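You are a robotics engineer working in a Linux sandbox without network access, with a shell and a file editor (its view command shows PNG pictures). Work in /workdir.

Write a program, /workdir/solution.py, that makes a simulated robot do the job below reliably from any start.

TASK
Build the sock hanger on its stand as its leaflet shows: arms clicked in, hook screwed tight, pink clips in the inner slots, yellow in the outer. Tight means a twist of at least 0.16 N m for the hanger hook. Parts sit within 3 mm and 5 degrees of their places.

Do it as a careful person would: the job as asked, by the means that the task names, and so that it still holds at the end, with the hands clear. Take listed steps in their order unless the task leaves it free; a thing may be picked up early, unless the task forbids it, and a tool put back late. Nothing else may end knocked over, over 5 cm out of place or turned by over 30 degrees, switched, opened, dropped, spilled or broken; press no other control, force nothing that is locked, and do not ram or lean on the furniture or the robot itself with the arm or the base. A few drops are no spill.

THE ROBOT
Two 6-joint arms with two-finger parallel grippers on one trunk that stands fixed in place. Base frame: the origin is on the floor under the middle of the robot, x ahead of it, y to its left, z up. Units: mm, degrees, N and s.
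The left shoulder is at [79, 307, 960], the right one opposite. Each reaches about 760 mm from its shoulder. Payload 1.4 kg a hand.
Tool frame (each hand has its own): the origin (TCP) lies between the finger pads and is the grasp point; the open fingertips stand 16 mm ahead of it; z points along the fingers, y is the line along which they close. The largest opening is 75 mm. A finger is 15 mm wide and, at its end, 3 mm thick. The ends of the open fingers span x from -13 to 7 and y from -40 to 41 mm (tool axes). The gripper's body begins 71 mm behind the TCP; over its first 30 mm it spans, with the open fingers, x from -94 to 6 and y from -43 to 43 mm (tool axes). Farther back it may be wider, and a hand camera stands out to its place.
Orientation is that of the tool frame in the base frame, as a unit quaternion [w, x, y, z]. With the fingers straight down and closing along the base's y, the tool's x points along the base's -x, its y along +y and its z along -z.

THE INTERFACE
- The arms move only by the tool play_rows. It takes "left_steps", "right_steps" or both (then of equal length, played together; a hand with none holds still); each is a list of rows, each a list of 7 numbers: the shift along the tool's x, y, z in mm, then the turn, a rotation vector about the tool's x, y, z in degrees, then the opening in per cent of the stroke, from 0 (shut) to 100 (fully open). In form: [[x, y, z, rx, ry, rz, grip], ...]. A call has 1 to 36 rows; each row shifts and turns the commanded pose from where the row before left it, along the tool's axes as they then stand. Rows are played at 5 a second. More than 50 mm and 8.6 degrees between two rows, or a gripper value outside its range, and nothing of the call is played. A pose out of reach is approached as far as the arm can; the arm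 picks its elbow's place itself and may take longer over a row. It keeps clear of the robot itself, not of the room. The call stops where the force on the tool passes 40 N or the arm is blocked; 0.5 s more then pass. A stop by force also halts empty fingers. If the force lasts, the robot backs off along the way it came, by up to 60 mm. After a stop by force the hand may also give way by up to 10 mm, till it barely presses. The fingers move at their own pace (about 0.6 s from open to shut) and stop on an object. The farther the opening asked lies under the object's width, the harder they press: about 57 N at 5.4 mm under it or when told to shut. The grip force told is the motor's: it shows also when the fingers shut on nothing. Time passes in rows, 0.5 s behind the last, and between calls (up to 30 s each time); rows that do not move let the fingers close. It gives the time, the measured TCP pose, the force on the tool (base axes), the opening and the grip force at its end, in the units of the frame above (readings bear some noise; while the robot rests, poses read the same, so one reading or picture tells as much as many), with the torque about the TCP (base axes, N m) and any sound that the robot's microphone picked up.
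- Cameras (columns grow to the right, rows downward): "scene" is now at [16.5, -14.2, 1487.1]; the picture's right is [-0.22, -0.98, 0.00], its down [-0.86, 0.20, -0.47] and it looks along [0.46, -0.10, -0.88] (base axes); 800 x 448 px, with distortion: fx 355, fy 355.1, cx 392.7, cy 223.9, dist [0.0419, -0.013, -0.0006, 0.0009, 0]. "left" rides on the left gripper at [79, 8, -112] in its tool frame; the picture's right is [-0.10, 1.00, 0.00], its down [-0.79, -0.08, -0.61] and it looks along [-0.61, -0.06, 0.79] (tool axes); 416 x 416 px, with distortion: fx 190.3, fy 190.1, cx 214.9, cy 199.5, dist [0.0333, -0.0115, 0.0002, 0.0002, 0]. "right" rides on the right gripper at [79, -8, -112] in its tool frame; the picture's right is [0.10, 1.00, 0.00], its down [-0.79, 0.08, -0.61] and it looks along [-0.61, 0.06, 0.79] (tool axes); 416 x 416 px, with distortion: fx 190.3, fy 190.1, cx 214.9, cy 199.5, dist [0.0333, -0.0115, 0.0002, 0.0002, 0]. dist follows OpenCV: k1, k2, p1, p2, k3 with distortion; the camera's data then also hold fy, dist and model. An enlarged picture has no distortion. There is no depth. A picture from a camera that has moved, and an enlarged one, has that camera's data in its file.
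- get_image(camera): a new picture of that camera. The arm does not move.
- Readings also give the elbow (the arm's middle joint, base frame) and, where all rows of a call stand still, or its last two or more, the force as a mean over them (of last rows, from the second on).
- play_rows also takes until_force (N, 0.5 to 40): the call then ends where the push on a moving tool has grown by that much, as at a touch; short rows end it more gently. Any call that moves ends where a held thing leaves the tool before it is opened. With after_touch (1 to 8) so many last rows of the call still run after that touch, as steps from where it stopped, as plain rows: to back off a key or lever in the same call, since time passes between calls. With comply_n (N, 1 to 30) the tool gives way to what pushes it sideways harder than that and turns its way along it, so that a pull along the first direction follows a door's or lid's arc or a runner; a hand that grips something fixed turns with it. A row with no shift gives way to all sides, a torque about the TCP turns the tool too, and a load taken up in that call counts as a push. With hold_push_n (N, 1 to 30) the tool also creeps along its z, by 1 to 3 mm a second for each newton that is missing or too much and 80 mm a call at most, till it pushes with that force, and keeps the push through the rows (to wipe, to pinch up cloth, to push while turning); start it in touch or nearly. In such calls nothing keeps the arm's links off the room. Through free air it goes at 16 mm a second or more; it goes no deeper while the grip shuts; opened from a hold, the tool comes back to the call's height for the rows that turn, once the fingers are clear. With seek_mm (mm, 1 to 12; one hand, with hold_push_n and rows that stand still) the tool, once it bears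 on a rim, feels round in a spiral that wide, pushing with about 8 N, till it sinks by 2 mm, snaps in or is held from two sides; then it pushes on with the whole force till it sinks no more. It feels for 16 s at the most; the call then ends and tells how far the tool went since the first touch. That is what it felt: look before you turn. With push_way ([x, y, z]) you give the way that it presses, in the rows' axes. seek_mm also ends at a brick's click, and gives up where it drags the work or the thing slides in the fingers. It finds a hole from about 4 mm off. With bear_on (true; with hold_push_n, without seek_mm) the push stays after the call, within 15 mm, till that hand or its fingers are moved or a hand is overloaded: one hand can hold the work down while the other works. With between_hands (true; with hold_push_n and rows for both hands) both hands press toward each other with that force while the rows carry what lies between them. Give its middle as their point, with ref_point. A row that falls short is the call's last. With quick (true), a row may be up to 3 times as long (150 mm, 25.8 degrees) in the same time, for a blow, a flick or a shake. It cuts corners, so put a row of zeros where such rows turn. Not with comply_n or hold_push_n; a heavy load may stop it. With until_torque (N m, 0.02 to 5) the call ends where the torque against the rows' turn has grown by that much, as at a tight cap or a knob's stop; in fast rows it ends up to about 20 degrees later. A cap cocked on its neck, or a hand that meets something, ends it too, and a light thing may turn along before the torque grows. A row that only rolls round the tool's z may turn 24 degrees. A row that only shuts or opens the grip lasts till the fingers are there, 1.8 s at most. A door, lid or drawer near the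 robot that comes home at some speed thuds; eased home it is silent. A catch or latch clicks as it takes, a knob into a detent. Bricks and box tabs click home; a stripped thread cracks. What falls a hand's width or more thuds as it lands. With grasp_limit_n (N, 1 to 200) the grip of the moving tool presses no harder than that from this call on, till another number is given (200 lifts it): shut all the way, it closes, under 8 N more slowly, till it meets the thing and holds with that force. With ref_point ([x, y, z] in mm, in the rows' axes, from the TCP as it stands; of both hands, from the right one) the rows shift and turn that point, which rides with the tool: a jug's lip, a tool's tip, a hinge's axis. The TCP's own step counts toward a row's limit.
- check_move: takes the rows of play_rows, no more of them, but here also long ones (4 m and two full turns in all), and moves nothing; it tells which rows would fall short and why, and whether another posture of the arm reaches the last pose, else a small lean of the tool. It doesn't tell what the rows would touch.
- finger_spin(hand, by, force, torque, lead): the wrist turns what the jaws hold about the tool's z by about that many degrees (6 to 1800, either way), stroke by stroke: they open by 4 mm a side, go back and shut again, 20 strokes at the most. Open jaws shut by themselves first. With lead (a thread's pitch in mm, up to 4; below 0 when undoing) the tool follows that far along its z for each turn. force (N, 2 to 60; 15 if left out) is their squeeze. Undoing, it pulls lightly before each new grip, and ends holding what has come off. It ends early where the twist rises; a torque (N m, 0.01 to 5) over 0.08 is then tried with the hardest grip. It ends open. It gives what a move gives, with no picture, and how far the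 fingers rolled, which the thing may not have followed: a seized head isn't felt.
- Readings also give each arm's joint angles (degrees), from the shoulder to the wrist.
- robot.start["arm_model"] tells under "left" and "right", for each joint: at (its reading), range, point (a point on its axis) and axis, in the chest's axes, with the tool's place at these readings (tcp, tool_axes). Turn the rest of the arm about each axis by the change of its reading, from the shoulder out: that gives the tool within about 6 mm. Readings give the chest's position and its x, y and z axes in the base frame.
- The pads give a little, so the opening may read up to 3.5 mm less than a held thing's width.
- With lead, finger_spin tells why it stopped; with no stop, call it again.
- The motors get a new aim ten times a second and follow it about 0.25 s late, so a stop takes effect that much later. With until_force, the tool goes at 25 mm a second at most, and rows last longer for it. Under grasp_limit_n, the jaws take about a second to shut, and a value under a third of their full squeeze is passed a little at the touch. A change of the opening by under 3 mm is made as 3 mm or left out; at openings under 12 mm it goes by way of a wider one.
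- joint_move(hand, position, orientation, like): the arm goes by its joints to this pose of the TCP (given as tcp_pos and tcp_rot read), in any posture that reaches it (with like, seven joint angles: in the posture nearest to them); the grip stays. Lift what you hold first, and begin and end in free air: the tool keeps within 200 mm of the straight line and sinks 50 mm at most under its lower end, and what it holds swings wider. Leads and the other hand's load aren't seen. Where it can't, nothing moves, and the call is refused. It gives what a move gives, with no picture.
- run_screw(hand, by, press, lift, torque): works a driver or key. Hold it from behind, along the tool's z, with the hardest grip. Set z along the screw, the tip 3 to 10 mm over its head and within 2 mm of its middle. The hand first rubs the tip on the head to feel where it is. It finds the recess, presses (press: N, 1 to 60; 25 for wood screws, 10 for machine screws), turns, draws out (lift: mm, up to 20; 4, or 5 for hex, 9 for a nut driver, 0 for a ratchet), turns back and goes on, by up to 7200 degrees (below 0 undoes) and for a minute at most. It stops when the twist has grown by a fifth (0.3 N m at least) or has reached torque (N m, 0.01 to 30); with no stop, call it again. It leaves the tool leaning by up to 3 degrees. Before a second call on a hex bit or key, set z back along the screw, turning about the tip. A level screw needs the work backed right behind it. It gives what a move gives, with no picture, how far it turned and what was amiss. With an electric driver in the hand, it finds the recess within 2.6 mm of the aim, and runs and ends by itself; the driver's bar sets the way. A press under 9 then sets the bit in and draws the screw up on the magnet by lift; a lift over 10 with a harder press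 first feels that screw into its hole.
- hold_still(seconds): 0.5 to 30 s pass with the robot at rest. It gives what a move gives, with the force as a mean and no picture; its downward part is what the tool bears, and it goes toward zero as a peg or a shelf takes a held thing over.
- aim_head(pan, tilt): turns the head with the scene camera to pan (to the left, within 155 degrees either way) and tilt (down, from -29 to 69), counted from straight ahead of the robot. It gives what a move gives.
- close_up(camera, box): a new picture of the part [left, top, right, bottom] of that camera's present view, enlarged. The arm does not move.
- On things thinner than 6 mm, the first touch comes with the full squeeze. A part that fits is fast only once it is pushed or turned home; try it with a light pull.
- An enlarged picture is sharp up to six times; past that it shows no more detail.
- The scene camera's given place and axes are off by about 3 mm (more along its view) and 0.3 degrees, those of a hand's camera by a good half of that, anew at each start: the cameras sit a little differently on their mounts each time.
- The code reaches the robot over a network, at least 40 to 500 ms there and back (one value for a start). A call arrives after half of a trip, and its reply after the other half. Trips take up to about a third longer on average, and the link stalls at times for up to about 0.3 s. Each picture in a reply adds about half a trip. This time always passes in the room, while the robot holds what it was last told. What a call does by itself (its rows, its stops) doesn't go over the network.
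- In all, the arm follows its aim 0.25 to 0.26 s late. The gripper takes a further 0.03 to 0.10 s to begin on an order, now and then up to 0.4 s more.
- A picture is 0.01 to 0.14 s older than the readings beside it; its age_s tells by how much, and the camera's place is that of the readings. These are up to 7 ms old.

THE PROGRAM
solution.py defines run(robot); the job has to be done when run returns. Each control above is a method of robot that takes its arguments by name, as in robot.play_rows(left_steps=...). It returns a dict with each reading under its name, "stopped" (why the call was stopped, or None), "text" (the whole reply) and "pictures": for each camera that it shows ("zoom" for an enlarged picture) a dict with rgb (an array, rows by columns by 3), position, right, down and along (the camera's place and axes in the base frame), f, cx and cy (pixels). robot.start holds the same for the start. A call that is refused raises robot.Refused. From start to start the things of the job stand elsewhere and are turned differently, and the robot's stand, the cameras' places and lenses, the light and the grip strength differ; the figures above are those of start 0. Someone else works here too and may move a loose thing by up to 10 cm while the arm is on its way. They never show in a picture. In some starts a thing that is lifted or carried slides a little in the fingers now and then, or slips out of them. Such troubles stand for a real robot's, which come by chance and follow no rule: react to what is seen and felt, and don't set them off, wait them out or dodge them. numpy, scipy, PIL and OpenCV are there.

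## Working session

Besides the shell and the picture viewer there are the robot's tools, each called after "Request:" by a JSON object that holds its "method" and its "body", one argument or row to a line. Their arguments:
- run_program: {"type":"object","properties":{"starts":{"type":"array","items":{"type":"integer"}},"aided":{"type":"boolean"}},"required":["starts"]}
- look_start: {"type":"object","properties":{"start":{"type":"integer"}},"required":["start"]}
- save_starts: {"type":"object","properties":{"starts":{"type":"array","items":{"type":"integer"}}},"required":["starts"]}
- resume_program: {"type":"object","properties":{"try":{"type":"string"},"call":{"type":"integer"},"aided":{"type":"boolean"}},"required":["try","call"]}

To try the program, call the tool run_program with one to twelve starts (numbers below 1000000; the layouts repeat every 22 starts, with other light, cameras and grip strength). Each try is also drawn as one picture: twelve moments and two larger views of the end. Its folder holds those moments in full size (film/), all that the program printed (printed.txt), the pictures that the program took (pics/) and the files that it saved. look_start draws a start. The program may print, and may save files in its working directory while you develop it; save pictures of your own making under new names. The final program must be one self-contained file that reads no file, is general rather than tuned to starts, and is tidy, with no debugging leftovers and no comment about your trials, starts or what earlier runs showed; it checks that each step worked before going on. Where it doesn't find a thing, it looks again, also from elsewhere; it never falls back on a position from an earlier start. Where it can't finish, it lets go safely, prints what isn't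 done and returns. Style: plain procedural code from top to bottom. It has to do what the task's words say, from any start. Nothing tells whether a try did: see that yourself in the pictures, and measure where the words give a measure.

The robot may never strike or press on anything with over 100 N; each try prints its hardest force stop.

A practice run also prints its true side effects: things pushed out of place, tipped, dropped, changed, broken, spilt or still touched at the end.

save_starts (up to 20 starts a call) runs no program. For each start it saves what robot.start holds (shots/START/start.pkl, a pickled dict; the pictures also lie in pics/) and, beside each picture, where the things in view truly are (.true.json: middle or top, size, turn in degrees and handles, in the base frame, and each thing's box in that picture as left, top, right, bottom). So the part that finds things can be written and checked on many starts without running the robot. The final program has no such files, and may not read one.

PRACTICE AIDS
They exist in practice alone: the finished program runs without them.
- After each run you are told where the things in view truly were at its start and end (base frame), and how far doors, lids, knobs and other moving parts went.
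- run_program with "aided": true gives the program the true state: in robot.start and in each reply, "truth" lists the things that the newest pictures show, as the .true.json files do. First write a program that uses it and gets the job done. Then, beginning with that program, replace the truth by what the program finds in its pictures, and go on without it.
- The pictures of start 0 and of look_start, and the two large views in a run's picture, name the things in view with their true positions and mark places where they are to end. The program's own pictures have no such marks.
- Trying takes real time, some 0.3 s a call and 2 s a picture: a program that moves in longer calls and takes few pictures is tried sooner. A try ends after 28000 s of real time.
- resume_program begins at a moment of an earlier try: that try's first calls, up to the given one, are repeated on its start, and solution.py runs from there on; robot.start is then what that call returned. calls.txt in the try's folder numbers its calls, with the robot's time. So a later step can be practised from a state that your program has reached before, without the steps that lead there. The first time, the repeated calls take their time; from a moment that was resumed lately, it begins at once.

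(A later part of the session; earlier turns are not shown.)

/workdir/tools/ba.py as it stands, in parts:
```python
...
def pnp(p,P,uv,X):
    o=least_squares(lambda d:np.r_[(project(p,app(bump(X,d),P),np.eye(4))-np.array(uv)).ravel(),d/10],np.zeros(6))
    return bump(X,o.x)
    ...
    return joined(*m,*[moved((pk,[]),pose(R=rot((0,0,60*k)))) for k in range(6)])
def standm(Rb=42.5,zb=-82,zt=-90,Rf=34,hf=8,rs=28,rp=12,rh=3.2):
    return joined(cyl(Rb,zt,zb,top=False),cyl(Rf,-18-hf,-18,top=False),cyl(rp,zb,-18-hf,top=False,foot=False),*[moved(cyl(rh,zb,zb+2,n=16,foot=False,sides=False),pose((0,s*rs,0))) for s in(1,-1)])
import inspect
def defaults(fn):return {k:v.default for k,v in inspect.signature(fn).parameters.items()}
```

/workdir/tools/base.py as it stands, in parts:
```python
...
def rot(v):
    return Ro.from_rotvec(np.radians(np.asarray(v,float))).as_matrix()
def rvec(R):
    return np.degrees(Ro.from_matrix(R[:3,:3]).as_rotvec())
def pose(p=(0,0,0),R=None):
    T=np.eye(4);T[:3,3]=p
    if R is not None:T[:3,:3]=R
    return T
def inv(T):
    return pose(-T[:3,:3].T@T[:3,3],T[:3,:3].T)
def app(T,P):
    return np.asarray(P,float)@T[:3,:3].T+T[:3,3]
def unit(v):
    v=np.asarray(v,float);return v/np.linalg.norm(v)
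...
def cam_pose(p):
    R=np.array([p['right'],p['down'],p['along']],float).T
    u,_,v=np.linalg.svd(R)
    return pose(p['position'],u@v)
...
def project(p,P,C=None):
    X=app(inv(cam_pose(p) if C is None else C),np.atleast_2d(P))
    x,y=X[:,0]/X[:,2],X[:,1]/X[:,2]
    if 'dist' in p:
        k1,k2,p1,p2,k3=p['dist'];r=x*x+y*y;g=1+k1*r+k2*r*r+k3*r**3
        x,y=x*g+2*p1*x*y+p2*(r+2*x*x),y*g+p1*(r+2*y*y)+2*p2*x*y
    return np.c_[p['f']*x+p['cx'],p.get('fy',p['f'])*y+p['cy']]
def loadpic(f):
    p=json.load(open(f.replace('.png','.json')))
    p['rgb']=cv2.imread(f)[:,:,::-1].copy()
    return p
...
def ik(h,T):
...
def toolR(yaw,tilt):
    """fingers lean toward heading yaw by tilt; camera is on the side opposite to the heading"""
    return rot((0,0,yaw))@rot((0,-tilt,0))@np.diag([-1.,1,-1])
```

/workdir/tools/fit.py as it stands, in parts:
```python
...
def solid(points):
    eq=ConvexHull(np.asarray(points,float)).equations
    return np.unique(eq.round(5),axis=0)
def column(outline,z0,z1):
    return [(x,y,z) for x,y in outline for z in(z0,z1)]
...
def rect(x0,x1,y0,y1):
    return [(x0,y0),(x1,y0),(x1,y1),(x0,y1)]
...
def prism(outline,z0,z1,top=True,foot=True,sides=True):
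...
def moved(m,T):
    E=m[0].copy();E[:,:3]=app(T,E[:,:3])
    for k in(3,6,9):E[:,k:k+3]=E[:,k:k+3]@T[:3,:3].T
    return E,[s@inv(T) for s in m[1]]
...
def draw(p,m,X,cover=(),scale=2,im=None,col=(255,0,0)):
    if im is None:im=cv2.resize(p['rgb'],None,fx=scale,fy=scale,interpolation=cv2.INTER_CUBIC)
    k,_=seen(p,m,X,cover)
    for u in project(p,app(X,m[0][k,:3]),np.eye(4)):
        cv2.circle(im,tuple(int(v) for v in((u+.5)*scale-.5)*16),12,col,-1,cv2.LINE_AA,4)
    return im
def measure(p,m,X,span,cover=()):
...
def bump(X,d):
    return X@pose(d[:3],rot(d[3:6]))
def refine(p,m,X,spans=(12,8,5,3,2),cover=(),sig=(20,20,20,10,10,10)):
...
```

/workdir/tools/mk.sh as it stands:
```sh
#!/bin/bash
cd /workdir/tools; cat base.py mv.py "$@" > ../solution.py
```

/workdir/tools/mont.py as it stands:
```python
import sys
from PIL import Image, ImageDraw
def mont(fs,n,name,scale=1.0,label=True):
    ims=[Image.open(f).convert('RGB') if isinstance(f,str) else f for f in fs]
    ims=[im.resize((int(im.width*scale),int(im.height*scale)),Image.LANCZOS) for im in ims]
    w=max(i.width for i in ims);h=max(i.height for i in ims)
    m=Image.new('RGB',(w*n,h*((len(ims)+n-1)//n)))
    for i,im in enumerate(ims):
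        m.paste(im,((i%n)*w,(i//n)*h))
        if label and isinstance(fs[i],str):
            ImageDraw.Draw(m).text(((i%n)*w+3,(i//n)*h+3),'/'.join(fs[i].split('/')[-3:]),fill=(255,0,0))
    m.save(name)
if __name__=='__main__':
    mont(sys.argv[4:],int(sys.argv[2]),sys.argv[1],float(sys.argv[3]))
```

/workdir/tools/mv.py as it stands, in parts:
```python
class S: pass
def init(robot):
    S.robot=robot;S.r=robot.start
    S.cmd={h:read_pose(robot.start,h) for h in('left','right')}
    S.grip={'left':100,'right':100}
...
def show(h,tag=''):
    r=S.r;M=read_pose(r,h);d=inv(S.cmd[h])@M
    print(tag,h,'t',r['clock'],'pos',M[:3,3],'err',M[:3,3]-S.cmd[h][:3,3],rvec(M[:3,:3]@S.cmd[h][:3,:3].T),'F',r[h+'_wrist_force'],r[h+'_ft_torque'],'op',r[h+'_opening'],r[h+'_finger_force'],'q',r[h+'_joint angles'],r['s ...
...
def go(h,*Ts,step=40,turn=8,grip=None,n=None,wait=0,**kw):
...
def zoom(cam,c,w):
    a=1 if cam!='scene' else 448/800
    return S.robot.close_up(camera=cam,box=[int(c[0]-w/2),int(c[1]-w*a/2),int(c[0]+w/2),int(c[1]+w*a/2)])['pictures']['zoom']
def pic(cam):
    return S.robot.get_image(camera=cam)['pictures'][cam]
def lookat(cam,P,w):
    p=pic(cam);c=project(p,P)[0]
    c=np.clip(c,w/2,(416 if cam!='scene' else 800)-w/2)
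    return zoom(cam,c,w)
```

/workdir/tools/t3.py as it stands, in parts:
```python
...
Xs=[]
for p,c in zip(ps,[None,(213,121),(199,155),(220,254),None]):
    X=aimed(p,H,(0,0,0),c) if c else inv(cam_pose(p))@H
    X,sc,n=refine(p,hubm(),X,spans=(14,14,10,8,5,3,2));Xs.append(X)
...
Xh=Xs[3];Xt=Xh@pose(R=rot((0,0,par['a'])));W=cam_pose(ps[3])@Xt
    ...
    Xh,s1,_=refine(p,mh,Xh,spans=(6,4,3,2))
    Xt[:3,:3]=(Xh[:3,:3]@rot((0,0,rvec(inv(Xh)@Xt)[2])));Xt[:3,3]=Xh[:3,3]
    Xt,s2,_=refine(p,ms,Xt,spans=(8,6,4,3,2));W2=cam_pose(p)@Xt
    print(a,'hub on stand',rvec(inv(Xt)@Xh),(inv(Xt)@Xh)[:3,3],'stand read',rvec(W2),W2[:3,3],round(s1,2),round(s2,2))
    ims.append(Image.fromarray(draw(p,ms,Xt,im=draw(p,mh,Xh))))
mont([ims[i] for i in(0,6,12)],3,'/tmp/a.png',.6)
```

View /tmp/a.png

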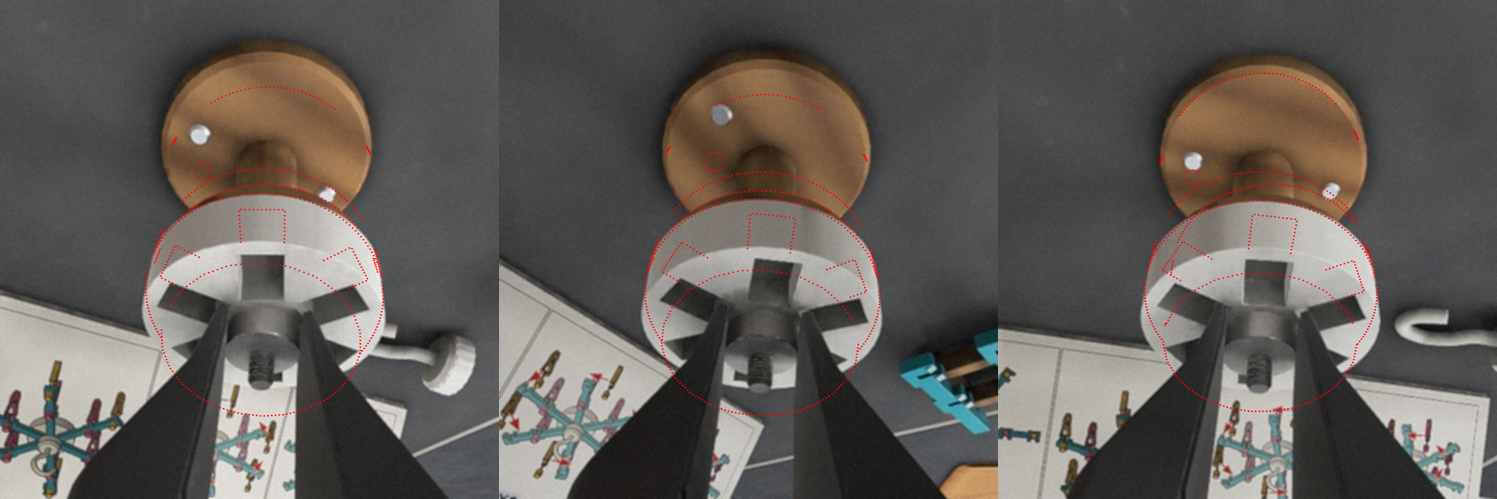

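```bash
cd /workdir/tools; sed -i 's/hf=8,rs=28,rp/hf=8,rsc=29,rp/; s/pose((0,s\*rs,0))/pose((0,s*rsc,0))/; s/Rb=42.5,zb=-82,zt=-90,Rf=34/Rb=42,zb=-80.5,zt=-89.5,Rf=33/' ba.py
sed -i 's/(220,254),None/(220,265),None/; s/X=aimed(p,H,(0,0,0),c) if c/X=aimed(p,pose((556,-74,806),rot((-2,1.7,31.3))),(0,0,0),c) if c/' t3.py
python3 - <<'EOF'
s=open('t3.py').read()
s=s.replace("    Xt[:3,:3]=(Xh[:3,:3]@rot((0,0,rvec(inv(Xh)@Xt)[2])));Xt[:3,3]=Xh[:3,3]\n    Xt,s2,_=refine(p,ms,Xt,spans=(8,6,4,3,2));","    best=max((refine(p,ms,Xh@pose(R=rot((0,0,b))),spans=(5,4,3,2),cover=moved(mh,Xh)[1],sig=(1,1,1,1,1,10)) for b in range(-52,-8,6)),key=lambda o:o[1]);Xt,s2,_=best\n    ")
s=s.replace("draw(p,ms,Xt,im","draw(p,ms,Xt,moved(mh,Xh)[1],im")
open('t3.py','w').write(s)
EOF
python3 t3.py
```

```text
{'R': 38.0, 'H': 17.67, 'r0': 14.75, 'r1': 33.34, 'w': 6.36, 'rb': 11.98, 'hb': 9.21, 'rs': 2.97, 'hs': 20.4, 'Rb': 41.89, 'zb': -81.41, 'zt': -89.25, 'Rf': 31.51, 'hf': 8.67, 'rsc': 29.22, 'rp': 11.98, 'rh': 3.81, 'a': -30.16} median res 0.119
[555.57 -69.09 806.93] [-0.18  0.07 30.19]
[555.2  -74.81 807.5 ] [-2.06  1.87 31.47]
[556.16 -72.38 802.94] [-2.39  1.63 31.28]
[556.26 -74.18 809.68] [-0.28  1.34 31.07]
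[555.29 -68.86 807.42] [-0.21 -0.01 30.22]
0 hub on stand [ 1.16 -4.11 35.37] [-5.88 -2.12 -2.28] stand read [-2.9   4.81 -4.31] [562.41 -72.43 811.37] 0.74 0.81
5 hub on stand [ 1.12 -0.15 34.14] [-0.03 -0.24  1.11] stand read [-2.16  1.18  1.73] [556.44 -73.66 808.53] 0.75 0.63
10 hub on stand [ 1.21 -0.22 38.09] [ 0.05 -0.63  0.79] stand read [-2.48  1.1   1.83] [556.38 -73.14 808.8 ] 0.74 0.66
15 hub on stand [ 0.88 -0.06 42.07] [ 0.2  -0.05  0.24] stand read [-2.12  1.02  1.31] [556.17 -73.44 809.09] 0.73 0.66
20 hub on stand [ 0.33 -0.16 45.12] [ 0.05  0.16 -0.07] stand read [-2.03  1.1   1.07] [556.63 -73.59 809.7 ] 0.7 0.67
25 hub on stand [ 0.04 -0.06 47.29] [ 0.12  0.03 -0.05] stand read [-2.11  0.99  0.94] [556.41 -73.02 809.5 ] 0.77 0.59
30 hub on stand [ 0.06  0.09 47.7 ] [-0.06  0.01 -0.05] stand read [-2.16  1.11  1.06] [556.86 -72.92 809.58] 0.76 0.44
15 hub on stand [ 0.15  0.21 36.52] [0.05 0.07 0.01] stand read [-2.1   1.05  1.22] [556.05 -72.21 809.12] 0.75 0.69
0 hub on stand [ 0.58  0.15 22.79] [-0.2  -0.44  0.48] stand read [-2.63  1.32  1.43] [556.38 -73.25 808.87] 0.71 0.74
-5 hub on stand [ 0.1   0.09 20.06] [-0.06  0.1  -0.  ] stand read [-2.4   1.31  1.42] [556.01 -73.49 809.29] 0.71 0.76
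-10 hub on stand [-0.14  0.14 16.66] [-0.18  0.1   0.17] stand read [-2.43  1.43  1.52] [555.99 -73.31 808.96] 0.72 0.77
-15 hub on stand [ 0.08  0.05 13.11] [-0.01  0.03 -0.02] stand read [-2.47  1.37  1.34] [555.95 -74.47 808.99] 0.7 0.73
-20 hub on stand [0.13 0.11 9.02] [ 0.01 -0.09  0.05] stand read [-2.55  1.34  1.21] [556.01 -74.23 809.08] 0.71 0.73
0 hub on stand [ 0.03 -0.09 23.37] [-0.19  0.04 -0.02] stand read [-2.32  1.41  1.77] [556.54 -73.93 809.36] 0.71 0.72
```

View /tmp/a.png

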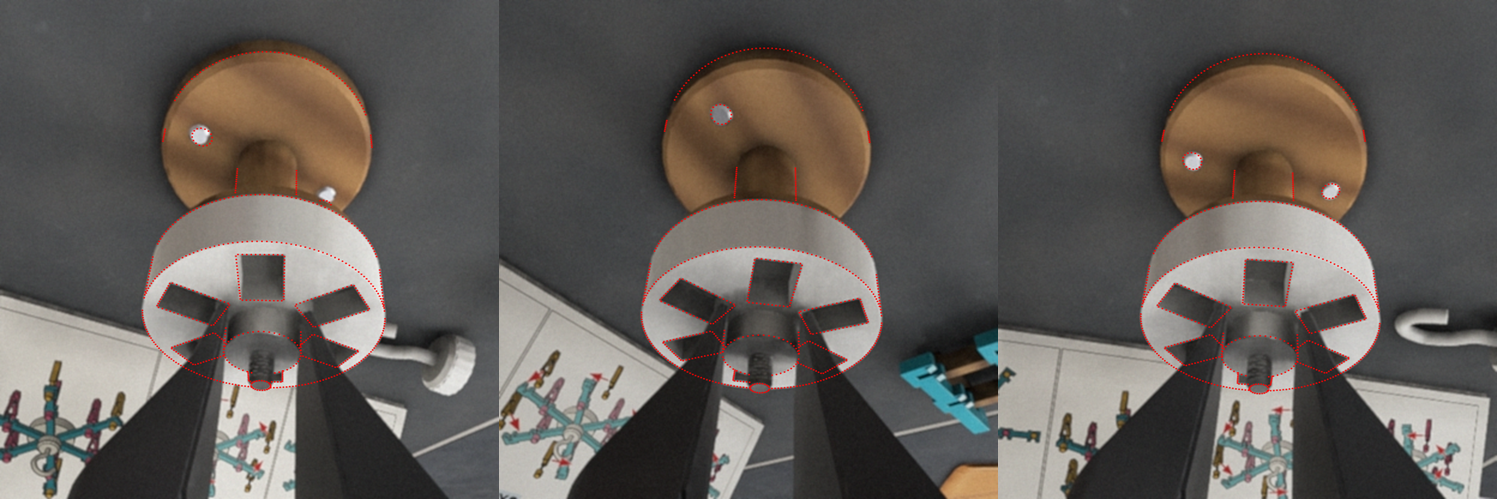

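```bash
cd /workdir
cat > tools/e5.py <<'EOF'
def run(robot):
    init(robot)
    h='left'
    A=pose((355,129,738),rot((0,0,-85)))
    for yaw,tilt in((-85,-25),(-5,-20),(0,10),(-130,0)):
        R=toolR(yaw,tilt);c=np.array([79,8,-112.]);al=np.array([-.61,-.06,.79])
        P=app(A,(25,0,10));U=pose(P-R@(c+al*190),R);print(ik(h,U))
        go(h,U,wait=2);show(h)
        p=pic(h)
    for yaw,tilt in((-85,-25),(-5,-25),(0,10),(-130,0),(-40,25)):
        R=toolR(yaw,tilt);al=unit([-.25,-.06,.97])
        P=app(A,(20,0,10));U=pose(P-R@(c+al*185),R);print(ik(h,U))
        go(h,U,wait=2);show(h)
        lookat(h,P-[0,0,5],150);lookat(h,app(A,(-3,0,5)),50);lookat(h,app(A,(50,0,5)),50);lookat(h,app(A,(-50,0,0)),50)
    go(h,pose((350,200,950),toolR(-20,0)),wait=2);pic(h);go(h,S.cmd[h],grip=50,wait=4);pic(h);go(h,S.cmd[h],grip=0,wait=4);pic(h)
    go(h,pose((400,100,960),toolR(-30,55)),grip=100,wait=4)
    for g in(100,50,0):
        go(h,S.cmd[h],grip=g,wait=4);show(h);zoom(h,(215,220),160);zoom(h,(215,230),360)
    go('right',pose((400,-100,960),toolR(30,55)),grip=100,wait=4);h='right'
    for g in(100,50,0):
        go(h,S.cmd[h],grip=g,wait=4);show(h);zoom(h,(215,220),160);zoom(h,(215,230),360)
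    go('left',pose((330,80,900),toolR(-90,0)),grip=100,wait=4);show('left')
    go('right',pose((250,-330,950),toolR(0,0)),grip=100,wait=4)
    lookat('scene',[330,80,1000],330)
    go('left',pose((450,120,880),toolR(-20,30)),grip=100,wait=4);show('left')
    lookat('scene',[400,150,950],330)
EOF
tools/mk.sh e5.py
```

```text
(no output)
```

Request:
{"method": "run_program", "body": {
  "starts": [0]
}}

```text
start 0: the program ran to its end; ended at 64 s after 86 calls; force stops 0; side effects: none; picture: runs/010_start0/film.png
truly, at the start (base frame, mm): hanger arm middle [307.0, 125.0, 738.0], turned -85.0 degrees; pink hanger clip middle [352.0, -205.0, 769.0], turned -112.0 degrees; yellow hanger clip middle [336.0, -246.0, 769.0], turned -112.0 degrees; hanger arm middle [355.0, 129.0, 738.0], turned -85.0 degrees; pink hanger clip middle [377.0, -262.0, 769.0], turned -112.0 degrees; yellow hanger clip middle [393.0, -221.0, 769.0], turned -112.0 degrees; hanger arm middle [402.0, 134.0, 738.0], turned -85.0 degrees; pink hanger clip middle [434.0, -237.0, 769.0], turned -112.0 degrees; yellow hanger clip middle [418.0, -278.0, 769.0], turned -112.0 degrees; hanger arm middle [450.0, 138.0, 738.0], turned -85.0 degrees; pink hanger clip middle [459.0, -294.0, 769.0], turned -112.0 degrees; yellow hanger clip middle [475.0, -253.0, 769.0], turned -112.0 degrees; hanger arm middle [498.0, 143.0, 738.0], turned -85.0 degrees; pink hanger clip middle [516.0, -270.0, 769.0], turned -112.0 degrees; yellow hanger clip middle [500.0, -311.0, 769.0], turned -112.0 degrees; hanger arm middle [546.0, 147.0, 738.0], turned -85.0 degrees
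truly, at the end (base frame, mm): hanger arm middle [307.0, 125.0, 738.0], turned -85.0 degrees; pink hanger clip middle [352.0, -205.0, 769.0], turned -112.0 degrees; yellow hanger clip middle [336.0, -246.0, 769.0], turned -112.0 degrees; hanger arm middle [355.0, 129.0, 738.0], turned -85.0 degrees; pink hanger clip middle [377.0, -262.0, 769.0], turned -112.0 degrees; yellow hanger clip middle [393.0, -221.0, 769.0], turned -112.0 degrees; hanger arm middle [402.0, 134.0, 738.0], turned -85.0 degrees; pink hanger clip middle [434.0, -237.0, 769.0], turned -112.0 degrees; yellow hanger clip middle [418.0, -278.0, 769.0], turned -112.0 degrees; hanger arm middle [450.0, 138.0, 738.0], turned -85.0 degrees; pink hanger clip middle [459.0, -294.0, 769.0], turned -112.0 degrees; yellow hanger clip middle [475.0, -253.0, 769.0], turned -112.0 degrees; hanger arm middle [498.0, 143.0, 738.0], turned -85.0 degrees; pink hanger clip middle [516.0, -270.0, 769.0], turned -112.0 degrees; yellow hanger clip middle [500.0, -311.0, 769.0], turned -112.0 degrees; hanger arm middle [546.0, 147.0, 738.0], turned -85.0 degrees
, 5.4, 1.1] [-0.05, 0.04, 0.01] op 75.2 0.0 q [48.7, 65.6, 0.0, 54.8, 79.8, 104.1, -33.9]  []
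None
 left t 17.1 pos [385.4  55.9 787.2] err [0. 0. 0.] [0. 0. 0.] F [-8.2, 7.8, 0.2] [-0.38, -0.45, -0.04] op 75.2 0.0 q [43.3, 71.1, 0.0, 43.7, 83.6, 100.1, -22.1]  ['left hand out of reach, approached as far as the arm can: row 3 (row 3: joint 4 at its end (1 is at the shoulder); short by 4.0 mm and 4.0 degrees)']
[ 29.5   29.79 103.68  37.8   94.91  29.13]
 left t 20.9 pos [367.3 121.3 827.7] err [-10.25   9.16   8.18] [3.09 3.69 0.16] F [4.7, -2.8, -1.6] [0.03, 0.02, -0.02] op 75.2 0.1 q [29.4, 30.3, 0.0, 101.0, 44.7, 95.8, 29.1]  []
[ 45.25  27.91 109.07  43.02  90.   -84.75]
 left t 26.0 pos [329.6  90.9 823.8] err [-8.33  9.    8.97] [2.76 3.31 0.72] F [2.9, -2.7, -1.9] [-0.04, -0.01, 0.04] op 75.2 0.0 q [45.0, 28.1, 0.0, 106.5, 49.7, 89.6, -84.3]  []
[ 31.58  16.33 125.16  13.74  86.45  -7.64]
 left t 30.1 pos [350.6 118.6 832.4] err [-9.33  8.2   9.93] [2.69 3.44 0.26] F [3.6, -2.4, -0.9] [0.01, 0.04, -0.06] op 75.2 0.0 q [31.5, 15.6, 0.0, 122.3, 21.8, 86.9, -7.7]  []
 left t 40.8 pos [398.4 103.3 964.4] err [-1.6  3.3  4.4] [2.86 3.7  0.63] F [2.7, -0.5, 0.1] [-0.01, 0.05, 0.02] op 74.8 0.0 q [30.8, -6.0, 0.0, 126.1, 9.5, 91.5, 0.4]  []
 left t 42.7 pos [398.4 103.3 964.7] err [-1.6  3.3  4.7] [2.86 3.7  0.63] F [3.0, -1.2, 1.2] [-0.01, 0.06, -0.01] op 38.0 0.1 q [30.8, -6.1, 0.0, 126.1, 9.5, 91.5, 0.4]  []
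 left t 44.7 pos [398.4 103.4 964.9] err [-1.6  3.4  4.9] [2.82 3.56 0.62] F [2.0, -1.3, -0.5] [-0.01, 0.01, -0.03] op 0.0 43.9 q [30.8, -6.1, 0.0, 126.1, 9.5, 91.5, 0.4]  []
 right t 50.2 pos [ 398.6 -101.1  960.4] err [-1.4 -1.1  0.4] [-0.61  0.17  0.44] F [-1.0, -1.2, -1.3] [-0.02, 0.03, 0.02] op 75.2 0.0 q [30.6, -7.5, 0.0, 131.2, 1.8, 90.4, -0.2]  []
 right t 52.2 pos [ 398.6 -101.3  960.5] err [-1.4 -1.3  0.5] [-0.42  0.27  0.27] F [0.8, 1.0, 0.5] [-0.04, 0.0, 0.04] op 38.0 0.0 q [30.6, -7.6, 0.0, 131.2, 1.8, 90.4, 0.0]  []
 right t 54.1 pos [ 399.2 -101.   960. ] err [-0.8 -1.   0. ] [-0.24 -0.    0.34] F [1.1, 1.8, 1.0] [-0.04, 0.11, -0.03] op 0.0 43.3 q [30.6, -7.6, 0.0, 131.6, 1.0, 90.3, 0.0]  []
 left t 57.7 pos [325.8  85.  910.4] err [-4.2  5.  10.4] [2.43 3.24 0.97] F [-0.8, 0.1, 1.4] [-0.04, 0.0, 0.02] op 74.8 0.0 q [43.9, 27.2, 0.0, 87.2, 69.6, 89.5, -45.1]  []
 left t 64.2 pos [442.8 126.9 885.6] err [-7.2  6.9  5.6] [2.84 3.46 0.2 ] F [3.6, -1.7, 0.1] [-0.04, 0.06, -0.03] op 74.8 0.0 q [25.4, 21.8, 0.0, 101.4, 31.1, 93.8, 4.3]  []
```

```bash
cd /workdir/runs/010_start0/pics; ls *zoom.png | tr '\n' ' '; python3 /workdir/tools/mont.py /tmp/a.png 4 1 $(ls *zoom.png | sed -n '5,12p;17,20p');  python3 /workdir/tools/mont.py /tmp/b.png 2 1 $(ls *zoom.png | tail -2)
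```

```text
013_zoom.png 015_zoom.png 017_zoom.png 019_zoom.png 022_zoom.png 024_zoom.png 026_zoom.png 028_zoom.png 032_zoom.png 034_zoom.png 036_zoom.png 038_zoom.png 042_zoom.png 044_zoom.png 046_zoom.png 048_zoom.png 051_zoom.png 053_zoom.png 055_zoom.png 057_zoom.png 068_zoom.png 069_zoom.png 071_zoom.png 072_zoom.png 075_zoom.png 076_zoom.png 080_zoom.png 081_zoom.png 083_zoom.png 084_zoom.png 086_zoom.png 087_zoom.png 092_zoom.png 095_zoom.png 
```

View /tmp/a.png

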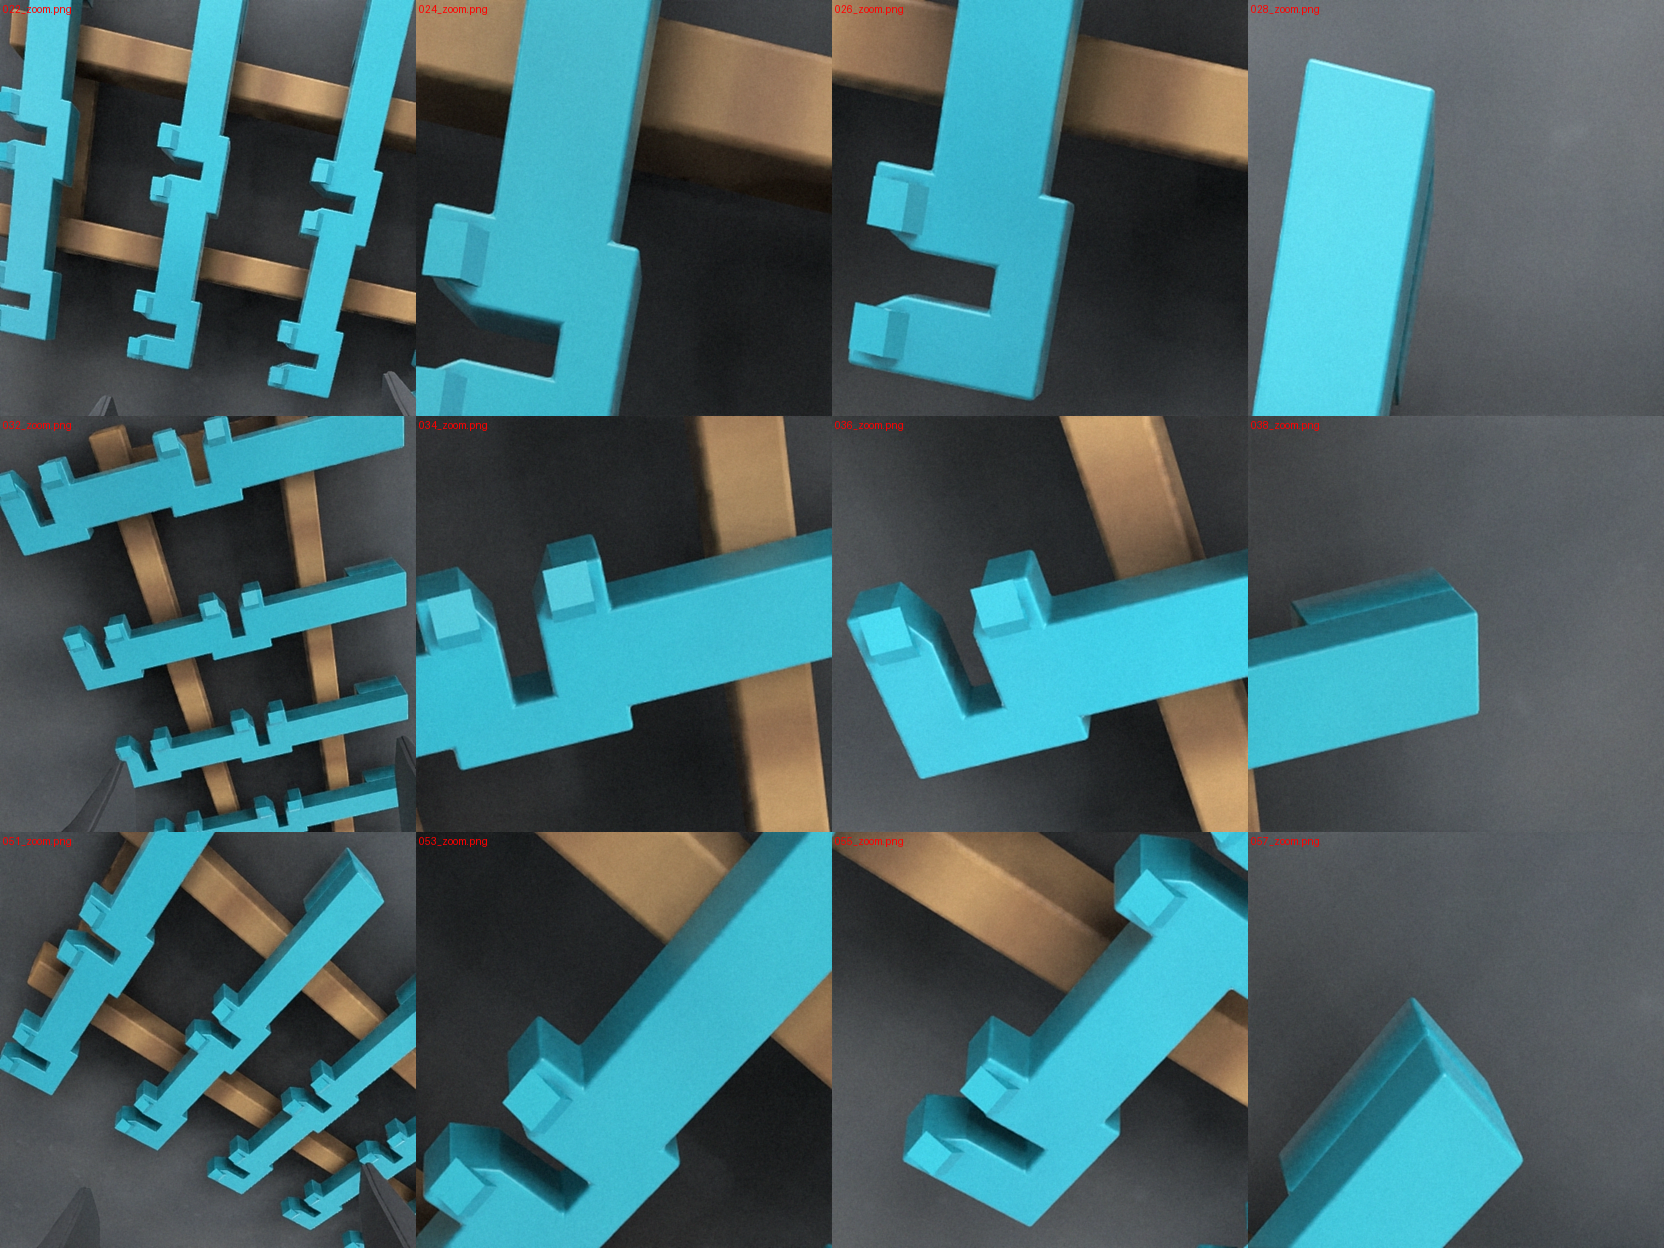

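View /tmp/b.png

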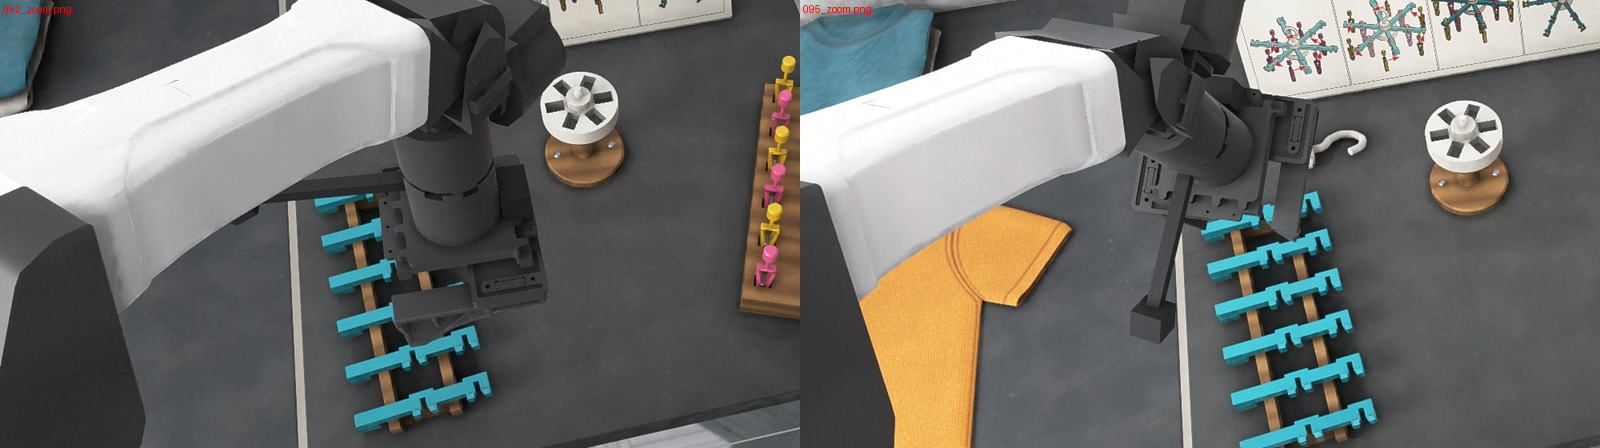

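```bash
cd /workdir/tools; cat >> ba.py <<'EOF'
def armm(x0=15,x1=136,xa=72,xb=126,bl=10,w=6,yb=8.5,yh=-12.5,sw=2.5,ye=2.5,yf=-7.5,mw=5.5,h=9,pl=18,pd=10,pc=2):
    def slot(x):return [(x-bl,yh),(x-mw,yh),(x-sw,yf),(x-sw,ye),(x+sw,ye),(x+sw,yf),(x+mw,yh),(x+bl,yh)]
    o=[(x0,-w),(xa-bl,-w)]+slot(xa)+[(xa+bl,-w),(xb-bl,-w)]+slot(xb)+[(xb+bl,yb),(xb-bl,yb),(xb-bl,w),(xa+bl,w),(xa+bl,yb),(xa-bl,yb),(xa-bl,w),(x0,w)]
    E=prism(o,0,h)+prism(rect(x0,x0+pl,-w,w),-pd+pc,0,top=False,foot=False)+prism(rect(x0+pc,x0+pl-pc,-w+pc,w-pc),-pd,0,top=False,sides=False)
    So=[solid(column(rect(x0,xa-sw,-w,w),0,h)),solid(column(rect(xa+sw,xb-sw,-w,w),0,h)),solid(column(rect(x0,x0+pl,-w,w),-pd+pc,0)+column(rect(x0+pc,x0+pl-pc,-w+pc,w-pc),-pd,0))]
    for x in(xa,xb):
        So.append(solid(column(rect(x-bl,x+bl,ye,yb),0,h)))
        for s in(1,-1):So.append(solid(column([(x+s*bl,yh),(x+s*mw,yh),(x+s*sw,yf),(x+s*sw,yb),(x+s*bl,yb)],0,h)))
    return np.array(E),So
EOF
cat > t4.py <<'EOF'
from ba import *
D='../runs/010_start0/pics/'
m=armm()
views=[(D+'022_zoom.png',[((136,8.5,9),(192,367)),((136,-12.5,9),(128,353)),((116,8.5,9),(201,303)),((62,8.5,9),(230,140)),((82,8.5,9),(218,213)),((62,-12.5,9),(163,122))]),
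(D+'032_zoom.png',[((136,8.5,9),(87,273)),((136,-12.5,9),(64,220)),((15,6,9),(406,188)),((15,-6,9),(405,156)),((62,8.5,9),(271,229)),((82,8.5,9),(216,244))]),
(D+'051_zoom.png',[((136,8.5,9),(158,317)),((15,6,9),(384,68)),((15,-6,9),(358,41)),((62,8.5,9),(270,195)),((82,8.5,9),(238,229)),((116,8.5,9),(186,288))])]
ps=[];Xs=[]
W=pose((355,129,739),rot((0,0,-85)))@pose((-75.5,2,0))
for f,c in views:
    p=loadpic(f);X=pnp(p,np.array([a for a,b in c],float),[b for a,b in c],inv(cam_pose(p))@W);ps.append(p);Xs.append(X)
for f,j in(('024',0),('026',0),('028',0),('034',1),('036',1),('038',1),('053',2),('055',2),('057',2)):
    ps.append(loadpic(D+f+'_zoom.png'));Xs.append(Xs[j])
par=defaults(armm)
grp=[0,1,2,0,0,0,1,1,1,2,2,2]
def bundle2(fn,par,free,ps,Xs,grp,spans):
    Xs=list(Xs);par=dict(par)
    for span in spans:
        _ns.clear();_mode[0]='rec';m=fn(**par);J=[]
        for k in free:
            _mode[:]=['play',0];J.append((fn(**{**par,k:par[k]+.01})[0][:,:3]-m[0][:,:3])/.01)
        _mode[0]=None;J=np.array(J)
        ms=[measure(p,m,Xs[g],span*max(1,p['f']/900)) for p,g in zip(ps,grp)];nf=len(free)
        def f(d):
            P=m[0][:,:3]+np.tensordot(d[:nf],J,1);o=[d[:nf]/3,d[nf:]/10]
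            for p,g,(k,u,n,w) in zip(ps,grp,ms):
                o+=[w*((project(p,app(bump(Xs[g],d[nf+6*g:nf+6*g+6]),P[k]),np.eye(4))-u)*n).sum(1)]
            return np.concatenate(o)
        o=least_squares(f,np.zeros(nf+6*len(Xs)),loss='cauchy',f_scale=max(.4,span/5),max_nfev=12)
        for k,v in zip(free,o.x):par[k]+=v
        Xs=[bump(X,o.x[nf+6*i:nf+6*i+6]) for i,X in enumerate(Xs)]
    print({k:round(float(v),2) for k,v in par.items()},np.median(abs(o.fun)).round(3))
    return par,Xs
import ba
_ns=ba._ns;_mode=ba._mode
if __name__=='__main__':
  Xs=Xs[:3]
  for f,c in(('../runs/007_start0/pics/022_zoom.png',[((15,-6,9),(307-1,190)),((15,-6,0),(308,163)),((33,-6,0),(270,161)),((136,-12.5,9),(72,181)),((136,-12.5,0),(72,167)),((62,-12.5,9),(210,190))]),):
    p=loadpic(f);Wh=pose((380,20,887),rot((0,0,-60)))@pose((-50,0,0))
    X=pnp(p,np.array([a for a,b in c],float),[b for a,b in c],inv(cam_pose(p))@Wh);ps+=[p,loadpic(f.replace('022','024'))];Xs.append(X);grp+=[3,3]
  par,Xs=bundle2(armm,par,[k for k in par if k not in('x0','xb','x1')],ps,Xs,grp,(6,5,4,3,2,2))
  m=armm(**par)
  for i in range(3):W=cam_pose(ps[i])@Xs[i];print(W[:3,3],rvec(W))
  mont([Image.fromarray(draw(ps[i],m,Xs[grp[i]])) for i in(0,1,2,4,7,11,12,13)],4,'/tmp/a.png',.55)
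EOF
python3 t4.py; cd ../runs/010_start0/pics;  python3 /workdir/tools/mont.py /tmp/b.png 3 1.3 068_zoom.png 071_zoom.png 075_zoom.png 069_zoom.png 072_zoom.png 076_zoom.png
```

```text
{'x0': 15.0, 'x1': 136.0, 'xa': 76.59, 'xb': 126.0, 'bl': 11.04, 'w': 5.99, 'yb': 9.01, 'yh': -12.11, 'sw': 2.55, 'ye': 2.59, 'yf': -7.03, 'mw': 5.55, 'h': 8.67, 'pl': 17.97, 'pd': 8.24, 'pc': 4.0} 0.236
[340.47 194.1  725.92] [ -1.65  -2.66 -83.93]
[351.77 194.91 732.83] [ -0.7   -3.61 -84.11]
[352.72 192.62 736.7 ] [ -0.61  -3.61 -84.5 ]
```

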